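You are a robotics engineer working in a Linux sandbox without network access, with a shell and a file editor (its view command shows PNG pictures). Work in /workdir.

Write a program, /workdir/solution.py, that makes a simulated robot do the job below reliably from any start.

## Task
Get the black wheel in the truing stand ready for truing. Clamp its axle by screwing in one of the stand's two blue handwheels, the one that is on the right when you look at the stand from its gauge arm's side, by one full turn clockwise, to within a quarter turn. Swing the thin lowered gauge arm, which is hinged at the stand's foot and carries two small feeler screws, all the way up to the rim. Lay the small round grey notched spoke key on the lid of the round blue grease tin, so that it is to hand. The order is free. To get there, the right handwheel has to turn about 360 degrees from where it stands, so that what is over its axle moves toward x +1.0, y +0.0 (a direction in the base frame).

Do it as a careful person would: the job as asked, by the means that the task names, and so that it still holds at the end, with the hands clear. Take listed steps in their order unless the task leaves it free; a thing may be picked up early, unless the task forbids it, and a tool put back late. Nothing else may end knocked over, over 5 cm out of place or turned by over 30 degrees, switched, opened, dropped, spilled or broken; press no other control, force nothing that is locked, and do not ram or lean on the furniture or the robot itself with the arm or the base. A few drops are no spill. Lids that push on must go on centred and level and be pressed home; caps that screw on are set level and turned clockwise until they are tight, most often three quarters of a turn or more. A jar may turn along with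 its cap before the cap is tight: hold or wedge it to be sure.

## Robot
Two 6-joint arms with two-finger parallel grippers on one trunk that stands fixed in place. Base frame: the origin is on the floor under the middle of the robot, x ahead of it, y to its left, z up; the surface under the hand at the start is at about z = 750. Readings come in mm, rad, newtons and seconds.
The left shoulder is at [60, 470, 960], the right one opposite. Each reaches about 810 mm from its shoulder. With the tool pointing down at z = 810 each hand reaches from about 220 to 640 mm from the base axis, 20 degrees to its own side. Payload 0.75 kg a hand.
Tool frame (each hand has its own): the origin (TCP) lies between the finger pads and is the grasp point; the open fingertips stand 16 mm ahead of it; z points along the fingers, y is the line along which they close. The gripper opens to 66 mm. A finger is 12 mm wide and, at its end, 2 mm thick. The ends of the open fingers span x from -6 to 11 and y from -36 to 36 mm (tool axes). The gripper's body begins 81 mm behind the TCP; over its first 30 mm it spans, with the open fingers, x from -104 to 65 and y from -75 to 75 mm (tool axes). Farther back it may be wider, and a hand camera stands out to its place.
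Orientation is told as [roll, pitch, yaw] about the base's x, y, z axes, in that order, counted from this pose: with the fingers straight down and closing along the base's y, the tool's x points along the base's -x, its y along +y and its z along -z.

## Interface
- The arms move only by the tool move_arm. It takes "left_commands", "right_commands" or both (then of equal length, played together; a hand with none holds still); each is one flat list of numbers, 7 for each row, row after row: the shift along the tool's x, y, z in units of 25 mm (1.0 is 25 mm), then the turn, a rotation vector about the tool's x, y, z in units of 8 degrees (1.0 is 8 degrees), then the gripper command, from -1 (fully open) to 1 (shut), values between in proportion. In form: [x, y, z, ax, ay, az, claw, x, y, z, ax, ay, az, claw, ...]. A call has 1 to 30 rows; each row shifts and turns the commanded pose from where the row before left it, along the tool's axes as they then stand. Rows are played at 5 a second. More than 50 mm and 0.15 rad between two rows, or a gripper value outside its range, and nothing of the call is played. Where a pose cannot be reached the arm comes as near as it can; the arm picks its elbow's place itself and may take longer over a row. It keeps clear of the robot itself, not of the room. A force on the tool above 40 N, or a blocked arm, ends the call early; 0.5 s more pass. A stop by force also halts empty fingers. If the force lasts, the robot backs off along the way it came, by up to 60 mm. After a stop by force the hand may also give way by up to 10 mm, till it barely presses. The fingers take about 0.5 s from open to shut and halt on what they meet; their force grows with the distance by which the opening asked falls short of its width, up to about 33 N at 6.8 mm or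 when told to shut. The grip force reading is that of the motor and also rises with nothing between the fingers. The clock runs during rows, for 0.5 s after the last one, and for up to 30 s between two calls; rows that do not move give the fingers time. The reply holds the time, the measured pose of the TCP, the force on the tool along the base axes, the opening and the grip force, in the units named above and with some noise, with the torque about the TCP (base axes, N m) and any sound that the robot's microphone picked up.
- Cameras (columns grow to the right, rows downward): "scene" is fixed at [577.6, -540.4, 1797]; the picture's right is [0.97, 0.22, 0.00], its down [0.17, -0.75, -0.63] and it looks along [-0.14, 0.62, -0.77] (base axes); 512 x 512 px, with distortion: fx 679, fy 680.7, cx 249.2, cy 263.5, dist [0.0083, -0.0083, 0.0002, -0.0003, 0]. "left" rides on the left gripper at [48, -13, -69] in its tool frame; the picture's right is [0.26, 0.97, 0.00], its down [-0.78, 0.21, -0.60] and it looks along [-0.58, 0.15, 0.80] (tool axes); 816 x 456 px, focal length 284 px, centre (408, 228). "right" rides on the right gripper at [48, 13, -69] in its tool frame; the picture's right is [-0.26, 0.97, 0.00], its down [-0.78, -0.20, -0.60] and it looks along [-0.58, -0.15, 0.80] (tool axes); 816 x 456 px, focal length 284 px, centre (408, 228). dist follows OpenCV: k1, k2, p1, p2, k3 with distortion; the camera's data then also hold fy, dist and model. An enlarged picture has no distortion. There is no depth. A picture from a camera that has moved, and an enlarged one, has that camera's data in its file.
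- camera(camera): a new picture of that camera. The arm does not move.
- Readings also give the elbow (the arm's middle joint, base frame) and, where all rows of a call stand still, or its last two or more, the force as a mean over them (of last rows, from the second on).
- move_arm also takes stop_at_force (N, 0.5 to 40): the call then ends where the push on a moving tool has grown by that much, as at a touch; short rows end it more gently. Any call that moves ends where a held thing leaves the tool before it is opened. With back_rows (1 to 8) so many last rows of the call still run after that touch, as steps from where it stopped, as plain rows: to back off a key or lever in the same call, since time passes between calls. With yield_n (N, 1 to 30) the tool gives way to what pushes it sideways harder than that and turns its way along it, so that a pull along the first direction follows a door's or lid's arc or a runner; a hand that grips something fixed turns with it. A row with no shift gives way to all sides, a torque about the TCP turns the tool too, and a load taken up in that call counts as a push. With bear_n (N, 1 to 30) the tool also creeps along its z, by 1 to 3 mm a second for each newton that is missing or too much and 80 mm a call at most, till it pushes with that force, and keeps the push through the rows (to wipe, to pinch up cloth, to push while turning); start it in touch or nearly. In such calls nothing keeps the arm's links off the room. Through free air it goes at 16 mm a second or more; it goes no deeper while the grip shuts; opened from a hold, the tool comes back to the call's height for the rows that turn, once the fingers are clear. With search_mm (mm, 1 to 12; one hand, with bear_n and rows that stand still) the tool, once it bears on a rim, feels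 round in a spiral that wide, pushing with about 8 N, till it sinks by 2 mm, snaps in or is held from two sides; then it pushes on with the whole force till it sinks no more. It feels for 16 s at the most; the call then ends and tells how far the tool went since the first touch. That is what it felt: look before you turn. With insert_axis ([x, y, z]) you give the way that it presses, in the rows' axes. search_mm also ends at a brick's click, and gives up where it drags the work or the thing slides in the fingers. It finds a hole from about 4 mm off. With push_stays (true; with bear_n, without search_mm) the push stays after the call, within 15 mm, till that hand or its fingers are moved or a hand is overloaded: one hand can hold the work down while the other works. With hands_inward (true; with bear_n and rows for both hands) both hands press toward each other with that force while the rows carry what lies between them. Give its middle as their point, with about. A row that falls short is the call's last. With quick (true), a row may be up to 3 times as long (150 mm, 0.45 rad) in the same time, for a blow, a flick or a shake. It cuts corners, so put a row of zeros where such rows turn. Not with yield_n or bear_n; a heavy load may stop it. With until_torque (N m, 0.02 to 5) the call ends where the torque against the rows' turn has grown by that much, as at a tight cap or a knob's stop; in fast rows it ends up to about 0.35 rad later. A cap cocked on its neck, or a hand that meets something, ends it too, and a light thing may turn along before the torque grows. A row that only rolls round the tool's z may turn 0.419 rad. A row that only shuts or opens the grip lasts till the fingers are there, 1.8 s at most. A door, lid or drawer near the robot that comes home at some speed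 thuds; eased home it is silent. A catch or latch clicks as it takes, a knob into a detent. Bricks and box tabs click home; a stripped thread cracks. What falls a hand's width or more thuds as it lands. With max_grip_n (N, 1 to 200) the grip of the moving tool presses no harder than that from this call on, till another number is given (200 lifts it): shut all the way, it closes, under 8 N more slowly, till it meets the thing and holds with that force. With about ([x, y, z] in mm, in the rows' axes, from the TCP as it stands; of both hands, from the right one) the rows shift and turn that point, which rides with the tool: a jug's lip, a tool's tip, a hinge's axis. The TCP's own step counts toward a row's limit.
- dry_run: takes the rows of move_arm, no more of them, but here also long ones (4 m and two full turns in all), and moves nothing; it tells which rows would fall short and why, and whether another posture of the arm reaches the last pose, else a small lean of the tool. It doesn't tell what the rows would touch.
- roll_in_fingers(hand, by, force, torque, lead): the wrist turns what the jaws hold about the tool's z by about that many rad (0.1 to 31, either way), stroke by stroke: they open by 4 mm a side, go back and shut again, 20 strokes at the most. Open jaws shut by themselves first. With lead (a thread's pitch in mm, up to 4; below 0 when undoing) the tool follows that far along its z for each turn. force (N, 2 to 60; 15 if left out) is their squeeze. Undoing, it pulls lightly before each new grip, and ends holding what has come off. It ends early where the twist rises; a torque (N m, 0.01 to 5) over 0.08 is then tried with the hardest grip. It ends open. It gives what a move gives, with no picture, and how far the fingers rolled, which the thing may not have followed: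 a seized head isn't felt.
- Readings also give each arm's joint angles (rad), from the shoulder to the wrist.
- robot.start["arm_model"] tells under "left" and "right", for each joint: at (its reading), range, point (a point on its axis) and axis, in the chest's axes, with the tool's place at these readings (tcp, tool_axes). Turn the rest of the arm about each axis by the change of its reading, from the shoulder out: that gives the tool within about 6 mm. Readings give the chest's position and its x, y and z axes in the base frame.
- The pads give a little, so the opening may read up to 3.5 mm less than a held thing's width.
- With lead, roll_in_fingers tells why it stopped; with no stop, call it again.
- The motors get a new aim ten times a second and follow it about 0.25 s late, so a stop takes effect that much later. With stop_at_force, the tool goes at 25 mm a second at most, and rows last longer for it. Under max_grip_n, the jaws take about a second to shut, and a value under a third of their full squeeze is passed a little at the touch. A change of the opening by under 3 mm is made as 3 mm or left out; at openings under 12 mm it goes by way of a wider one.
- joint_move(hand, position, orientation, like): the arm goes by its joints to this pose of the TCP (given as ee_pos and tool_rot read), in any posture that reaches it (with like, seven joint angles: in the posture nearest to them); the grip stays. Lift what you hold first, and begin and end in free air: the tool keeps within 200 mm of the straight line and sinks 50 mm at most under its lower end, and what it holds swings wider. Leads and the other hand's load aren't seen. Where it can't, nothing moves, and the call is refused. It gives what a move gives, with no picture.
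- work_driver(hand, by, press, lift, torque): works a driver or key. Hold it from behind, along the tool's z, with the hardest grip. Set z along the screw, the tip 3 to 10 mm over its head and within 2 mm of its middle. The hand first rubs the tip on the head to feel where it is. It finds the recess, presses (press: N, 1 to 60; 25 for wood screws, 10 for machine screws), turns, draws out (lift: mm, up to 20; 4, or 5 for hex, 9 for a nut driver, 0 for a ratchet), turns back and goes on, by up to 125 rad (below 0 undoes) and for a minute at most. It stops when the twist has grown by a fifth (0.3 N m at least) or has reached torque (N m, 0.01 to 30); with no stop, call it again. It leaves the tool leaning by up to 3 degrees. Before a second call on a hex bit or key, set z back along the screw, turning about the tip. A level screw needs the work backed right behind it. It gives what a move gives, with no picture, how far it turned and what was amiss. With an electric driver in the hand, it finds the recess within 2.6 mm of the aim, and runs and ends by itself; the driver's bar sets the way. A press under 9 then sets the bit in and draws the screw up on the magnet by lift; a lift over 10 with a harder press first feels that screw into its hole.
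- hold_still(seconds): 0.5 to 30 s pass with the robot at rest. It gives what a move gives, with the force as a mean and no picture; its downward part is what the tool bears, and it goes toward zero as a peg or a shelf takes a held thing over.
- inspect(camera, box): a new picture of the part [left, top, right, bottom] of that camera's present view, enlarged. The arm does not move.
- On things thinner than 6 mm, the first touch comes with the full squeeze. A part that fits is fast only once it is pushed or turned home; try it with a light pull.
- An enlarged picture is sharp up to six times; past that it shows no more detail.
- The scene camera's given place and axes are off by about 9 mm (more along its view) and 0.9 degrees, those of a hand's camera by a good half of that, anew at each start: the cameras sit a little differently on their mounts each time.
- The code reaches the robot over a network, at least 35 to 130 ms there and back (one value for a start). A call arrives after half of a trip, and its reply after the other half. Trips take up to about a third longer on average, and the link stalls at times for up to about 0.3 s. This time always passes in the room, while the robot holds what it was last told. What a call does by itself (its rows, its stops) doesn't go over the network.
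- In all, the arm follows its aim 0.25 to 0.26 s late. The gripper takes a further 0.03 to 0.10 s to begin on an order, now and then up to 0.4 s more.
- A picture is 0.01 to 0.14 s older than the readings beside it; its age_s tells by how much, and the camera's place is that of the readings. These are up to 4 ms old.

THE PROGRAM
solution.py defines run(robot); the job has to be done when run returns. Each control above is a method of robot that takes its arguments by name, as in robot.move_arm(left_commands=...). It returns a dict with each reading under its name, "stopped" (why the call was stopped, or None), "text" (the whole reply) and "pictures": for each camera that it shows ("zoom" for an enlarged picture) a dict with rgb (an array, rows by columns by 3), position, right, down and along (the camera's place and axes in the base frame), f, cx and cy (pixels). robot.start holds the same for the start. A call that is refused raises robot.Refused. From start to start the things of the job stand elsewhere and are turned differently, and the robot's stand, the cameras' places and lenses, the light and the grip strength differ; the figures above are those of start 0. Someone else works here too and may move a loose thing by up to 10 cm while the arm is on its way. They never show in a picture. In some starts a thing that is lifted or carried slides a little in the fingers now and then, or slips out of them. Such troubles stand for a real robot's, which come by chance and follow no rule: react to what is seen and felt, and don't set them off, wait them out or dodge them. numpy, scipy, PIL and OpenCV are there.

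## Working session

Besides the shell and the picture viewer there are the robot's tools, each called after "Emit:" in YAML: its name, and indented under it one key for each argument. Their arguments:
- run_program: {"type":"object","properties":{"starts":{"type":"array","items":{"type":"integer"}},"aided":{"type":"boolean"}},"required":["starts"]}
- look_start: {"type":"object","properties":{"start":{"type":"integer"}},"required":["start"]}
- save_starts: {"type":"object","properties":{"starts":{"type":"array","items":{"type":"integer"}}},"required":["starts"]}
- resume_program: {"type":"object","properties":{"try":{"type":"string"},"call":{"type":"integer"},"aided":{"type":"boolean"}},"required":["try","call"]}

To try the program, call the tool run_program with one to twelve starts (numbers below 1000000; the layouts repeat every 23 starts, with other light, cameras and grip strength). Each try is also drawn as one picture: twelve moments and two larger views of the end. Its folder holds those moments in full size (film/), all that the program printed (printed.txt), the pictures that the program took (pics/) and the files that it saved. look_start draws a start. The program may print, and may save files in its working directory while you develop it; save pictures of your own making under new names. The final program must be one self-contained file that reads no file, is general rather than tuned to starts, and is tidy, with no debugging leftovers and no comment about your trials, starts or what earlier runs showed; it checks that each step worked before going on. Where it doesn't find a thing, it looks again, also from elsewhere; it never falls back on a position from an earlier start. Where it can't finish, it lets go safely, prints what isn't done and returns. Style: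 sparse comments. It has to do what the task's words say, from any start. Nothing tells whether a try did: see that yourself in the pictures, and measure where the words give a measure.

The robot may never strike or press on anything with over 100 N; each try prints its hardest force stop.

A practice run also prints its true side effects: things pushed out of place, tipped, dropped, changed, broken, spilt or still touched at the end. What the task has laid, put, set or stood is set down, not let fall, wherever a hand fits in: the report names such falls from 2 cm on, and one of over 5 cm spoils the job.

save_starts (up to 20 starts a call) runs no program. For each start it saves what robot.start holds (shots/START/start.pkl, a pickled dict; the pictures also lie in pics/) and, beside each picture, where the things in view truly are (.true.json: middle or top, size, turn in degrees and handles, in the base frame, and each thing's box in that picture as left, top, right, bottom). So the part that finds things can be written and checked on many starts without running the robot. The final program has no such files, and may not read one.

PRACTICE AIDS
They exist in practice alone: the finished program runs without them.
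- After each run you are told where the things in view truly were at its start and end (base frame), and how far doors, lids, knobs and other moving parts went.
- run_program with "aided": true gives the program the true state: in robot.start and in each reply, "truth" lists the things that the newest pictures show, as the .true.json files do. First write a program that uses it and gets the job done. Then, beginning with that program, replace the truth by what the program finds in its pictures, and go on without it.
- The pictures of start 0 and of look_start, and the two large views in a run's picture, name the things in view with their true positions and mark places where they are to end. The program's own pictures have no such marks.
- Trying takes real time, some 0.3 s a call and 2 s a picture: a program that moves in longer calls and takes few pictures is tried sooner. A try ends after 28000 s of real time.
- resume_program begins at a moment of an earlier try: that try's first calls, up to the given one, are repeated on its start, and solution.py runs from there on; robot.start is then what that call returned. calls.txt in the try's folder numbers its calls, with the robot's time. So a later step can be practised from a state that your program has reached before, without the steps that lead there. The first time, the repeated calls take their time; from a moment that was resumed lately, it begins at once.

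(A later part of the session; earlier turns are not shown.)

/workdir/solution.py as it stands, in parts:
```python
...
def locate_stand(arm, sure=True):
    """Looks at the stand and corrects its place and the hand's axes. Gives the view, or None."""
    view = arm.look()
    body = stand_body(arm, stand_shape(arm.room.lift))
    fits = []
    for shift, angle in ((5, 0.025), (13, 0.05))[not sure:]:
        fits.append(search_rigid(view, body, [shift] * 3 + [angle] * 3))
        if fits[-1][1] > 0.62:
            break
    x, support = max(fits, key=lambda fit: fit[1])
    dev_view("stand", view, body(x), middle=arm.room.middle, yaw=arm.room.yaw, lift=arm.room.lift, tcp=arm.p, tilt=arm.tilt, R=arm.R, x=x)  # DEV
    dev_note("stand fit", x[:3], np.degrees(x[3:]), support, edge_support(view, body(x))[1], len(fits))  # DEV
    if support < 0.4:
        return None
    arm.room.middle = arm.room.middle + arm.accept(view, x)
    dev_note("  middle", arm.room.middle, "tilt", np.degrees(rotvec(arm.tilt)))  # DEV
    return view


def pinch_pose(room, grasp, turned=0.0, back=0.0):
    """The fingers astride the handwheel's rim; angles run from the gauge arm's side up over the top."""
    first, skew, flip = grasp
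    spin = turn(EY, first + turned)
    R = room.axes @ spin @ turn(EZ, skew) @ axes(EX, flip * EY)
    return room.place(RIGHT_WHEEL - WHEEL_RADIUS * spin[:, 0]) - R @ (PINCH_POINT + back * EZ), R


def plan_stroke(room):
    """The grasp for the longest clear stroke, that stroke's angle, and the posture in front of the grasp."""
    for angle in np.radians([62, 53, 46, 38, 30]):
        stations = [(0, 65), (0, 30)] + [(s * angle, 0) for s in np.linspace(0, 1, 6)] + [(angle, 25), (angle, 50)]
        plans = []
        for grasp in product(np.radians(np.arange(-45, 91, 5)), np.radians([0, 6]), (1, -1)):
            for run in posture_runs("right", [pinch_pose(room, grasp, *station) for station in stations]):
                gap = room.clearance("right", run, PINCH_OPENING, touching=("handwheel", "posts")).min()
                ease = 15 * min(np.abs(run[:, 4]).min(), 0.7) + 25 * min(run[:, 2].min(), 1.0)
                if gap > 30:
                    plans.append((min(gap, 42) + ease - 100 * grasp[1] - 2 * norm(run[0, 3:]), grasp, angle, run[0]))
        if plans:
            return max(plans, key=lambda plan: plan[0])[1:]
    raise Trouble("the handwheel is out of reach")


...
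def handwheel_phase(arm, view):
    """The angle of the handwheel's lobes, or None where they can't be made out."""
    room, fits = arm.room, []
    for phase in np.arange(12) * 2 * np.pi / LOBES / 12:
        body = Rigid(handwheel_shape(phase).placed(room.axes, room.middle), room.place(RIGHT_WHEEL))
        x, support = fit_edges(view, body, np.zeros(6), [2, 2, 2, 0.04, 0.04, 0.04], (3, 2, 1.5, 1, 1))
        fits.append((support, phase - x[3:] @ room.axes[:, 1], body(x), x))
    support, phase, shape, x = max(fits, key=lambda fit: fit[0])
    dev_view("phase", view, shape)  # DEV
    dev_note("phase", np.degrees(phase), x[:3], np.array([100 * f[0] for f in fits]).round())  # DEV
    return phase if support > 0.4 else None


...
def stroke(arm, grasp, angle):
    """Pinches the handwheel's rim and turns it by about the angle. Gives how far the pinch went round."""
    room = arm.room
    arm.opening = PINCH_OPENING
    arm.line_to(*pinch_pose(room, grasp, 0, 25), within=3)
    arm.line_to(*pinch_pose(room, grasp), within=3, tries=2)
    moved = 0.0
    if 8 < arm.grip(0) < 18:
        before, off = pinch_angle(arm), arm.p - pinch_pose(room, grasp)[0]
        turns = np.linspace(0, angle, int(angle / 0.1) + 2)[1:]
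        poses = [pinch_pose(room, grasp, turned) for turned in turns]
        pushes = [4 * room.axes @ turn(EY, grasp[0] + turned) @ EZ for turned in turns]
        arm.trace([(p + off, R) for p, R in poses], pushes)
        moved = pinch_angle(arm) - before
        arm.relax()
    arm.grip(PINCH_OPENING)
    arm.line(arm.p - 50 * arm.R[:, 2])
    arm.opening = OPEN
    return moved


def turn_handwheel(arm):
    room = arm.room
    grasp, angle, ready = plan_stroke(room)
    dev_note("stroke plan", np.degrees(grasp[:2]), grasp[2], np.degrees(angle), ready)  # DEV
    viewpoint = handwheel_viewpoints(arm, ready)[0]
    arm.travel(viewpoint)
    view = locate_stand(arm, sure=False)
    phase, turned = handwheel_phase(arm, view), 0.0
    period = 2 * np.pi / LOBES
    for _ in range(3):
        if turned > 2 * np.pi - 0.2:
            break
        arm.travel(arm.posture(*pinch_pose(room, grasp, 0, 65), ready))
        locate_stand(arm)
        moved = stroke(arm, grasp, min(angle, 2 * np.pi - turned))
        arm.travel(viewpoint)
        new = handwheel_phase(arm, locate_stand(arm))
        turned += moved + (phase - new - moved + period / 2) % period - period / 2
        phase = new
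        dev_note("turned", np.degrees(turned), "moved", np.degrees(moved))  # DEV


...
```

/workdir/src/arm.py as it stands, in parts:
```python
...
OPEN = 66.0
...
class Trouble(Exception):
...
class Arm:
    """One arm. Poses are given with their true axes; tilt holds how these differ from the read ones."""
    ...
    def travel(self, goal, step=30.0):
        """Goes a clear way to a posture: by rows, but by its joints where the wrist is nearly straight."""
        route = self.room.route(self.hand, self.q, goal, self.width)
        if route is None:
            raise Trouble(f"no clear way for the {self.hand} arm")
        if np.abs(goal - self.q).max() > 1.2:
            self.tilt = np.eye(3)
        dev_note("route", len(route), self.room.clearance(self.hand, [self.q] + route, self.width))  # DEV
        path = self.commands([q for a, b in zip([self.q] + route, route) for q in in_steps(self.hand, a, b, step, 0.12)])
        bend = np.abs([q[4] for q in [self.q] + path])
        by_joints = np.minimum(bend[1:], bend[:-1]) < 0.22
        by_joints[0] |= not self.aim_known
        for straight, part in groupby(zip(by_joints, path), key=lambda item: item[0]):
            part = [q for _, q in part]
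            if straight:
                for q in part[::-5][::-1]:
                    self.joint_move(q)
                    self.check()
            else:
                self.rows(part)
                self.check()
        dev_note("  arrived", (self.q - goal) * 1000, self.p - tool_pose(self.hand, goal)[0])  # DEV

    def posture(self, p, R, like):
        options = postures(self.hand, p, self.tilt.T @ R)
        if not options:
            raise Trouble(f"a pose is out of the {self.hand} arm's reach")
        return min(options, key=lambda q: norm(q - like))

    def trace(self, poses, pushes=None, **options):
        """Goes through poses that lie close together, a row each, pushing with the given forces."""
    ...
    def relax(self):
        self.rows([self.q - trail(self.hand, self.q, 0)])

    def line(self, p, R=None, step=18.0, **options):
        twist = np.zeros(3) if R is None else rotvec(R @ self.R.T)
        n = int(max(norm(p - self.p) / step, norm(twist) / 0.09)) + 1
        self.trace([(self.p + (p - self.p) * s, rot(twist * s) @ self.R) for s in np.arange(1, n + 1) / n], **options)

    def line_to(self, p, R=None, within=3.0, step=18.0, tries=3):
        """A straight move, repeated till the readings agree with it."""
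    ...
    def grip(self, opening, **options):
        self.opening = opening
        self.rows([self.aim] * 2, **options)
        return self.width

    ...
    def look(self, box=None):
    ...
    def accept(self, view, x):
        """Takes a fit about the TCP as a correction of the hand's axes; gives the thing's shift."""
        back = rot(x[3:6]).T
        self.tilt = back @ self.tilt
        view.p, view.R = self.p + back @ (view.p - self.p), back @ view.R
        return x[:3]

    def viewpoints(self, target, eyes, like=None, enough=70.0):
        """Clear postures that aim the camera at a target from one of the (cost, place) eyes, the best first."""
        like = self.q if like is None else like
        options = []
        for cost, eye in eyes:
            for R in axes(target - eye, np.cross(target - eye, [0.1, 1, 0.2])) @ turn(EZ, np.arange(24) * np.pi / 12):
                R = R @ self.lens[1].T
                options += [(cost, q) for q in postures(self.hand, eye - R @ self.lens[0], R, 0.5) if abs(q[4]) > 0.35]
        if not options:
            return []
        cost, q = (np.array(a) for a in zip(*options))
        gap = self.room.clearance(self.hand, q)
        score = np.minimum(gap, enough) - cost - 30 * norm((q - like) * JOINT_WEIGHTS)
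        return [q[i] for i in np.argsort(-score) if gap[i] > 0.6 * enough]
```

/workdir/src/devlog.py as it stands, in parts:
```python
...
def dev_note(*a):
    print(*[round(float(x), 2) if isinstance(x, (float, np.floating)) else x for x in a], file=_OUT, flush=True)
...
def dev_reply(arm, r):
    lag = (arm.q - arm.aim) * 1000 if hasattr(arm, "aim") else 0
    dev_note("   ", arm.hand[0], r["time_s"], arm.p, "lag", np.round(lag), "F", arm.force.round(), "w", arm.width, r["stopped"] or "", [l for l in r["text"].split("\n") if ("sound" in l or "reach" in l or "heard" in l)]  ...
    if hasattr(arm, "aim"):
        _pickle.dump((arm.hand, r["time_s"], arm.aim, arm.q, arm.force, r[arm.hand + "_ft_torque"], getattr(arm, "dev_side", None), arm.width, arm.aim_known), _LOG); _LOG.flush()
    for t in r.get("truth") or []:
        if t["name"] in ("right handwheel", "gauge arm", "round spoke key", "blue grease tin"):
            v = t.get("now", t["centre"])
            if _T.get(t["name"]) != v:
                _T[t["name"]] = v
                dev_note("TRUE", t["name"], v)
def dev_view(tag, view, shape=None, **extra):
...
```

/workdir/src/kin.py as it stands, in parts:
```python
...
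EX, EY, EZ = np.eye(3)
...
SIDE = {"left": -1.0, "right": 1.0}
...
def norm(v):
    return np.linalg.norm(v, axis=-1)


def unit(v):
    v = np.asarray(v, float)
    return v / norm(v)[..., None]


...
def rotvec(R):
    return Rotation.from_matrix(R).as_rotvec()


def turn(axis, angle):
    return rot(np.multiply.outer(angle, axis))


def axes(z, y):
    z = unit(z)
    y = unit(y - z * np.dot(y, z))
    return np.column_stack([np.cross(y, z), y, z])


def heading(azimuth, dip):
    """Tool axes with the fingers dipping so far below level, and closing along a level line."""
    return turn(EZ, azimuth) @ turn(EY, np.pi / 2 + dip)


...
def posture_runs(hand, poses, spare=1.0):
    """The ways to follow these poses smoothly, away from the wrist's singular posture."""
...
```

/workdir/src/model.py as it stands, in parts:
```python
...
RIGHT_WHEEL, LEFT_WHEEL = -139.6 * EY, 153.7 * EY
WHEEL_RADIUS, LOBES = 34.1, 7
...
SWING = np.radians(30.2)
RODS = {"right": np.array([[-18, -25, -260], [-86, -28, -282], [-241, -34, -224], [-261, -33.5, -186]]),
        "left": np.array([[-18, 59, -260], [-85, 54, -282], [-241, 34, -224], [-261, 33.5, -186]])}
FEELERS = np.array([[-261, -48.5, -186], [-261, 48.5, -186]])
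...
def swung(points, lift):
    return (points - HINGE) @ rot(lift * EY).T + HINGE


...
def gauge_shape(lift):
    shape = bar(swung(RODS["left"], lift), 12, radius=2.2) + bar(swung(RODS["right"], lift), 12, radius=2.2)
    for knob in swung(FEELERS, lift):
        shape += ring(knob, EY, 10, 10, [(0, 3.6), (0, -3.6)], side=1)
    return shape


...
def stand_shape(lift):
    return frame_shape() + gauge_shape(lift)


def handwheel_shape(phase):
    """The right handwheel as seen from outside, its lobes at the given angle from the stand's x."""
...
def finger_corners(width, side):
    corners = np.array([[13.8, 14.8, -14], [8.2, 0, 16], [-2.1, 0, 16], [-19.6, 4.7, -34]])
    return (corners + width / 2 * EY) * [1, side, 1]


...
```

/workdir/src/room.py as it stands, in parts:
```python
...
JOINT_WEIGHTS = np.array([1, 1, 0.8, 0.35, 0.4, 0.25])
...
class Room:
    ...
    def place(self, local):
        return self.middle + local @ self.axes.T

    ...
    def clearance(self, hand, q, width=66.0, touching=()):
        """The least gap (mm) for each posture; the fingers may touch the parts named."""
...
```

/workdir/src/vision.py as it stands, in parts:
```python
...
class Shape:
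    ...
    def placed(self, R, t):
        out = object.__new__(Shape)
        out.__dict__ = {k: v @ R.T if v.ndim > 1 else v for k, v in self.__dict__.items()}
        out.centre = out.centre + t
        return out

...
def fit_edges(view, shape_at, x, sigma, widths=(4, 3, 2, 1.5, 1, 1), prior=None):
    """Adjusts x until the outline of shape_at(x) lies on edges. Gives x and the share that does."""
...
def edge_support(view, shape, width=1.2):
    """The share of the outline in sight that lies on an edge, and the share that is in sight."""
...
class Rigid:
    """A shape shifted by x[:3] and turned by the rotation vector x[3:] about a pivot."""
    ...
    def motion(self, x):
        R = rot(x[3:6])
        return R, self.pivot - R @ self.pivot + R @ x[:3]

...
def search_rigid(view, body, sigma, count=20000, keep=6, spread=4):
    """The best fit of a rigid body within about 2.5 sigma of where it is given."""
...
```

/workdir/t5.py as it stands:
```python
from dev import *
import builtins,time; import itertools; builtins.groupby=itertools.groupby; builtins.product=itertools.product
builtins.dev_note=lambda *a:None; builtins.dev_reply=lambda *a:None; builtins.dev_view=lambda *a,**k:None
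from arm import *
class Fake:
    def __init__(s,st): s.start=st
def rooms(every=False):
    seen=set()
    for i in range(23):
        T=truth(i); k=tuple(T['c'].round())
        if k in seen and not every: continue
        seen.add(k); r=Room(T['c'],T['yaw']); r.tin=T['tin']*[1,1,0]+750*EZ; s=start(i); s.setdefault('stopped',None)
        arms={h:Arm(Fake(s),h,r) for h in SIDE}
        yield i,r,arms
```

```bash
cd /workdir
python3 - <<'E'
s=open('/workdir/src/arm.py').read()
s=s.replace('''        return [q[i] for i in np.argsort(-score) if gap[i] > 0.6 * enough]
''','''        chosen = []
        for i in np.argsort(-score):
            if len(chosen) < 3 and gap[i] > 0.6 * enough and all(norm((q[i] - c) * JOINT_WEIGHTS) > 0.25 for c in chosen):
                chosen.append(q[i])
        return chosen

    def observe(self, viewpoints, measure):
        """What measure first makes out from one of the viewpoints, or None."""
        for q in viewpoints:
            self.travel(q)
            found = measure(self)
            if found is not None:
                return found
        return None
''')
s=s.replace('''        if np.abs(goal - self.q).max() > 1.2:
''','''        self.opening = OPEN if self.opening else 0
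        if np.abs(goal - self.q).max() > 1.2:
''') if False else s
open('/workdir/src/arm.py','w').write(s)
E
cat > src/stand.py <<'E'
from arm import *

PINCH_POINT, PINCH_OPENING = np.array([2.0, 0, 2]), 42.0
LOBE_ANGLE = 2 * np.pi / LOBES


def locate_stand(arm):
    """Looks at the stand and corrects its place and the hand's axes. Gives the view, or None."""
    room, view, fits = arm.room, arm.look(), []
    body = Rigid(stand_shape(room.lift).placed(room.axes, room.middle), arm.p)
    for shift, angle in ((5, 0.025), (13, 0.05)):
        fits.append(search_rigid(view, body, [shift] * 3 + [angle] * 3))
        if fits[-1][1] > 0.65:
            break
    x, support = max(fits, key=lambda fit: fit[1])
    dev_view("stand", view, body(x), middle=room.middle, yaw=room.yaw, lift=room.lift, tcp=arm.p, tilt=arm.tilt, R=arm.R, x=x)  # DEV
    dev_note("stand fit", x[:3], np.degrees(x[3:]), support, edge_support(view, body(x))[1], len(fits))  # DEV
    if support < 0.4:
        return None
    room.middle = room.middle + arm.accept(view, x)
    dev_note("  middle", room.middle, "tilt", np.degrees(rotvec(arm.tilt)))  # DEV
    return view


def pinch_pose(room, grasp, turned=0.0, back=0.0):
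    """The fingers astride the handwheel's rim; angles run from the gauge arm's side up over the top."""
    first, skew, flip = grasp
    spin = turn(EY, first + turned)
    R = room.axes @ spin @ turn(EZ, skew) @ axes(EX, flip * EY)
    return room.place(RIGHT_WHEEL - WHEEL_RADIUS * spin[:, 0]) - R @ (PINCH_POINT + back * EZ), R


def plan_stroke(room):
    """The grasp for the longest clear stroke, that stroke's angle, and the posture in front of the grasp."""
    for angle in np.radians([62, 53, 46, 38, 30]):
        stations = [(0, 65), (0, 30)] + [(s * angle, 0) for s in np.linspace(0, 1, 6)] + [(angle, 25), (angle, 50)]
        plans = []
        for grasp in product(np.radians(np.arange(-45, 91, 5)), np.radians([0, 6]), (1, -1)):
            for run in posture_runs("right", [pinch_pose(room, grasp, *station) for station in stations]):
                gap = room.clearance("right", run, PINCH_OPENING, touching=("handwheel", "posts")).min()
                ease = 15 * min(np.abs(run[:, 4]).min(), 0.7) + 25 * min(run[:, 2].min(), 1.0)
                if gap > 30:
                    plans.append((min(gap, 42) + ease - 100 * grasp[1] - 2 * norm(run[0, 3:]), grasp, angle, run[0]))
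        if plans:
            return max(plans, key=lambda plan: plan[0])[1:]
    raise Trouble("the handwheel is out of reach")


def handwheel_viewpoints(arm, like):
    hub = arm.room.place(RIGHT_WHEEL)
    eyes = [(-0.6 * skew, hub - 200 * arm.room.axes @ turn(EY, np.radians(angle)) @ turn(EZ, np.radians(skew)) @ EX)
            for angle in range(-80, 121, 20) for skew in (42, 52, 62)]
    return arm.viewpoints(hub, eyes, like)


def handwheel_phase(arm):
    """The angle of the handwheel's lobes, or None where they can't be made out."""
    room, view, fits = arm.room, locate_stand(arm), []
    if view is None:
        return None
    for phase in np.arange(12) * LOBE_ANGLE / 12:
        body = Rigid(handwheel_shape(phase).placed(room.axes, room.middle), room.place(RIGHT_WHEEL))
        x, support = fit_edges(view, body, np.zeros(6), [3, 3, 3, 0.04, 0.04, 0.04], (4, 3, 2, 1.5, 1, 1))
        fits.append((support, phase - x[3:] @ room.axes[:, 1]))
        if support == max(fits)[0]: dev_shape = body(x)  # DEV
    support, phase = max(fits)
    dev_view("phase", view, dev_shape)  # DEV
    dev_note("phase", np.degrees(phase), np.array([100 * f[0] for f in fits]).round())  # DEV
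    return phase if support > max(0.4, 1.3 * min(fits)[0]) else None


def pinch_angle(arm):
    u, _, w = (arm.p + arm.R @ PINCH_POINT - arm.room.place(RIGHT_WHEEL)) @ arm.room.axes
    return np.arctan2(w, -u)


def stroke(arm, grasp, angle, push):
    """Pinches the handwheel's rim and turns it by about the angle. Gives how far the pinch went round."""
    room = arm.room
    arm.opening = PINCH_OPENING
    arm.line_to(*pinch_pose(room, grasp, 0, 25))
    arm.line_to(*pinch_pose(room, grasp), within=3.5, tries=2)
    moved = 0.0
    if 7 < arm.grip(0) < 18:
        before, off = pinch_angle(arm), arm.p - pinch_pose(room, grasp)[0]
        turns = np.linspace(0, angle, int(abs(angle) / 0.1) + 2)[1:]
        poses = [pinch_pose(room, grasp, turned) for turned in turns]
        pushes = [push * room.axes @ turn(EY, grasp[0] + turned) @ EZ for turned in turns]
        arm.trace([(p + off, R) for p, R in poses], pushes)
        moved = pinch_angle(arm) - before
        arm.relax()
    arm.grip(PINCH_OPENING)
    arm.line(arm.p - 50 * arm.R[:, 2])
    arm.opening = OPEN
    return moved


class Handwheel:
    """Keeps count of the turn: the arm's readings give it roughly, the lobes exactly."""

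    def __init__(self, arm):
        self.arm = arm
        self.turned, self.unseen, self.phase = 0.0, 0.0, None

    def measure(self, viewpoints):
        phase = self.arm.observe(viewpoints, handwheel_phase)
        if phase is None:
            raise Trouble("the handwheel can't be made out")
        if self.phase is not None:
            error = (self.phase - phase - self.unseen + LOBE_ANGLE / 2) % LOBE_ANGLE - LOBE_ANGLE / 2
            self.turned += self.unseen + error
            dev_note("turned", np.degrees(self.turned), "moved", np.degrees(self.unseen), "error", np.degrees(error))  # DEV
        self.phase, self.unseen = phase, 0.0

    def screw_in(self):
        arm, room, push = self.arm, self.arm.room, 2.5
        grasp, angle, ready = plan_stroke(room)
        dev_note("stroke plan", np.degrees(grasp[:2]), grasp[2], np.degrees(angle), ready)  # DEV
        self.measure(handwheel_viewpoints(arm, ready))
        for _ in range(16):
            wanted, before = min(angle, 2 * np.pi - self.turned), self.turned
            if wanted < np.radians(12):
                return
            arm.travel(arm.posture(*pinch_pose(room, grasp, 0, 65), ready))
            if locate_stand(arm) is None:
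                raise Trouble("the handwheel is not where it was")
            self.unseen = stroke(arm, grasp, wanted, push)
            self.measure(handwheel_viewpoints(arm, ready))
            push = np.clip(push + 6 * (wanted - (self.turned - before)), 0, 7)
        raise Trouble(f"the handwheel turned by only {np.degrees(self.turned):.0f} degrees")


def push_pose(room, way, lift, under=0.0, back=0.0):
    """The shut fingers across one of the gauge arm's rods, so far beneath it."""
    rod, azimuth, dip = way
    a, b = swung(RODS[rod][1:3], lift)
    up = unit(np.cross(EY, a - b)) * -1
    R = room.axes.T @ heading(room.yaw + azimuth, dip)
    edges = np.array([finger_corners(0, side)[ends] for side in (1, -1) for ends in ([1, 0], [2, 3])])
    tip, root = np.moveaxis((edges + 14 * EZ) @ R.T, 1, 0)
    cut = tip + (root - tip) * (tip[:, 1] / (tip[:, 1] - root[:, 1]))[:, None]
    point = a + 0.7 * (b - a) - up * (under + 2.2 + (cut @ up).max())
    return room.place(point + R[:, 2] * (14 - back)), room.axes @ R


def plan_push(room):
    """The hand and the way to push the gauge arm up, and the posture in front of it."""
    plans, lift = [], room.lift
    stations = [(lift, 22, 75), (lift, 22, 35), (lift, 22, 0), ((lift + SWING) / 2, 0, 0), (SWING, -5, 0), (SWING, 20, 70)]
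    for hand, rod, azimuth, dip in product(SIDE, RODS, np.radians(np.arange(50, 111, 10)), np.radians([8, 16, 24, 32, 40])):
        way = rod, SIDE[rod] * azimuth, dip
        for run in posture_runs(hand, [push_pose(room, way, *station) for station in stations]):
            gaps = []
            for station, q in zip(stations, run):
                room.lift = station[0]
                gaps.append(room.clearance(hand, q, OPEN * (station[2] > 70), touching=("rods", "wheel"))[0])
            room.lift = lift
            if min(gaps) > 12:
                ease = 15 * min(np.abs(run[:, 4]).min(), 0.7) + 25 * min(run[:, 2].min(), 1.0)
                plans.append((min(*gaps, 40) + ease - 20 * dip - 12 * abs(azimuth - np.pi / 2), hand, way, run[0]))
                dev_gap = gaps  # DEV
    if not plans:
        raise Trouble("the gauge arm is out of reach")
    return max(plans, key=lambda plan: plan[0])[1:]


def gauge_viewpoints(arm, like=None):
    room, target = arm.room, np.array([-165.0, 0, -150])
    eyes = [(0.5 * abs(abs(azimuth) - 70) + 0.3 * dip,
             room.place(target - 300 * heading(np.radians(azimuth), np.radians(dip))[:, 2]))
            for azimuth in (-85, -70, -55, -40, 40, 55, 70, 85) for dip in (5, 20, 35, 50)]
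    return arm.viewpoints(room.place(target), eyes, like)


def gauge_lift(arm):
    """How far the gauge arm stands above its lowered place, or None where it can't be made out."""
    room, view = arm.room, locate_stand(arm)
    if view is None:
        return None

    def fit(lift):
        body = Rigid(stand_shape(lift).placed(room.axes, room.middle), room.place(swung(FEELERS, lift).mean(0)))
        x, support = fit_edges(view, body, np.zeros(6), [3, 3, 3, 0.02, 0.02, 0.02], (3, 2, 1.5, 1, 1))
        own, seen = edge_support(view, gauge_shape(lift).placed(room.axes, room.middle).placed(*body.motion(x)))
        return support, own * (seen > 0.3), lift

    best = max(fit(lift) for lift in np.radians(np.arange(-3, 34, 1.5)))
    fits = np.array([fit(lift) for lift in best[2] + np.radians(np.arange(-1.5, 1.6, 0.25))])
    weights = np.exp((fits[:, 0] - fits[:, 0].max()) / 0.01)
    _, support, lift = weights @ fits / weights.sum()
    dev_view("gauge", view, stand_shape(lift).placed(room.axes, room.middle))  # DEV
    dev_note("gauge at", 30.2 - np.degrees(lift), support, (fits[:, 0] * 100).round())  # DEV
    if support < 0.4:
        return None
    room.lift = lift
    return lift


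def raise_gauge(arms):
    room = arms["right"].room
    for beyond_stop in (4, 8, 12, 16):
        hand, way, ready = plan_push(room)
        dev_note("push plan", hand, way[0], np.degrees(way[1:]), ready)  # DEV
        arm = arms[hand]
        if beyond_stop == 4 and arm.observe(gauge_viewpoints(arm, ready), gauge_lift) is None:
            raise Trouble("the gauge arm can't be made out")
        arm.travel(arm.posture(*push_pose(room, way, room.lift, 22, 75), ready))
        locate_stand(arm)
        arm.grip(0)
        arm.line_to(*push_pose(room, way, room.lift, 22, 45), within=4)
        arm.line_to(*push_pose(room, way, room.lift, 22), within=4)
        lifts = np.linspace(room.lift, SWING, int((SWING - room.lift) / 0.05) + 2)
        poses = [push_pose(room, way, room.lift, 10)] + [push_pose(room, way, lift) for lift in lifts]
        poses += [push_pose(room, way, SWING, -under) for under in np.linspace(0, beyond_stop, 4)[1:]]
        arm.trace(poses, [3 * unit(poses[-1][0] - poses[-2][0])] * len(poses))
        room.lift = SWING
        arm.trace([push_pose(room, way, SWING, under, back) for under, back in ((5, 0), (12, 0), (20, 10), (20, 40), (20, 70))])
        arm.opening = OPEN
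        if arm.observe(gauge_viewpoints(arm), gauge_lift) is None:
            raise Trouble("the gauge arm can't be made out")
        if room.lift > SWING - np.radians(0.8):
            return arm
    raise Trouble("the gauge arm is not all the way up")
E
sed -i 's/    up = unit(np.cross(EY, a - b)) \* -1/    up = unit(np.cross(EY, b - a))/' src/stand.py
cat > t6.py <<'E'
from t5 import *
from stand import *
for i,r,A in rooms(True):
    t=time.time()
    try: h,way,q=plan_push(r)
    except Trouble as e: print(i,e); continue
    vp=gauge_viewpoints(A[h],q)
    g=[r.clearance(h,q)[0]]
    for st in [(0,22,0),(SWING/2,0,0),(SWING,-5,0),(SWING,20,70)]:
        r.lift=st[0]; g.append(r.clearance(h,A[h].posture(*push_pose(r,way,*st),q),0,touching=('rods','wheel'))[0])
    print(i,h,way[0],np.degrees(way[1:]),q,vp[0],np.round(g),round(time.time()-t,1))
print(push_pose(r,way,0)[0],push_pose(r,way,0,20)[0],r.place(RODS[way[0]]))
E
python3 t6.py
```

```text
0 left left [-90.  16.] [ 0.39  0.74  1.79 -1.42 -1.12  0.63] [ 0.18  0.47  1.75 -1.81 -1.53  2.16] [23. 19. 36. 27. 83.] 0.5
1 left left [-100.   24.] [ 0.32  0.62  1.89  1.42  1.15 -2.45] [ 0.04  0.32  2.01  1.24  1.6  -1.12] [29. 19. 32. 19. 75.] 0.5
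2 left left [-70.  16.] [ 0.46  0.54  2.34 -0.84 -1.11  0.2 ] [ 0.04  0.38  2.03 -1.79 -1.69  2.17] [22. 20. 23. 19. 82.] 0.5
3 left left [-90.  24.] [ 0.61  0.78  1.54  1.65  0.85 -2.21] [ 0.4   0.51  1.66  1.45  1.37 -0.9 ] [29. 29. 27. 16. 74.] 0.4
4 the gauge arm is out of reach
5 the gauge arm is out of reach
6 left left [-90.  16.] [ 0.49  0.78  1.69  1.79  1.05 -2.46] [ 0.27  0.52  1.77  1.52  1.55 -0.82] [34. 19. 36. 27. 83.] 0.5
7 the gauge arm is out of reach
8 left left [-90.  24.] [ 0.61  0.78  1.54  1.65  0.85 -2.21] [ 0.4   0.53  1.64  1.45  1.36 -0.9 ] [31. 29. 27. 16. 74.] 0.5
9 left left [-90.  16.] [ 0.55  0.7   1.88 -1.24 -1.05  0.54] [ 0.29  0.41  2.   -1.61 -1.52  2.19] [34. 19. 36. 27. 83.] 0.5
10 the gauge arm is out of reach
11 left left [-100.   24.] [ 0.39  0.75  1.59 -1.74 -1.13  0.88] [ 0.17  0.44  1.79 -1.82 -1.54  2.14] [26. 19. 32. 19. 75.] 0.5
12 left left [-90.  16.] [ 0.39  0.74  1.79 -1.42 -1.12  0.63] [ 0.17  0.45  1.79 -1.81 -1.53  2.14] [34. 19. 36. 27. 83.] 0.5
13 left left [-100.   24.] [ 0.39  0.75  1.59 -1.74 -1.13  0.88] [ 0.19  0.47  1.76 -1.8  -1.52  2.15] [19. 19. 32. 19. 75.] 0.5
14 left left [-90.  16.] [ 0.27  0.71  1.86  1.65  1.19 -2.55] [ 0.04  0.44  1.8   1.24  1.63 -1.03] [29. 19. 36. 27. 83.] 0.5
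15 the gauge arm is out of reach
16 the gauge arm is out of reach
17 the gauge arm is out of reach
18 the gauge arm is out of reach
19 the gauge arm is out of reach
20 left left [-90.  16.] [ 0.59  0.84  1.56  1.82  0.97 -2.39] [ 0.37  0.59  1.66  1.58  1.47 -0.78] [19. 19. 36. 27. 83.] 0.5
21 left left [-90.  16.] [ 0.59  0.84  1.56  1.82  0.97 -2.39] [ 0.38  0.56  1.7   1.59  1.46 -0.81] [34. 19. 36. 27. 83.] 0.4
22 left left [-90.  16.] [ 0.45  0.88  1.45 -1.47 -1.06  0.84] [ 0.26  0.62  1.49 -1.77 -1.49  2.28] [27. 19. 36. 27. 83.] 0.4
[506.05  -4.58 839.88] [499.08  -3.68 821.16] [[688.    28.01 841.53]
 [621.    24.07 819.32]
 [465.     1.31 876.29]
 [445.    -1.01 914.22]]
```

```bash
cd /workdir && ls && wc -l src/*
```

```text
ba.py
ba_cams.pkl
build.py
dev.py
mont.py
o1.txt
o2.txt
pics
runs
shots
solution.py
src
start0
t1.py
t10.py
t2.py
t3.py
t4.py
t5.py
t6.py
t7.py
t8.py
t9.py
  235 src/arm.py
   92 src/detect.py
   33 src/devlog.py
   47 src/exp1.py
   24 src/exp2.py
    7 src/head.txt
   98 src/kin.py
    8 src/main.py
   85 src/model.py
  124 src/room.py
  223 src/stand.py
  246 src/vision.py
 1222 total
```

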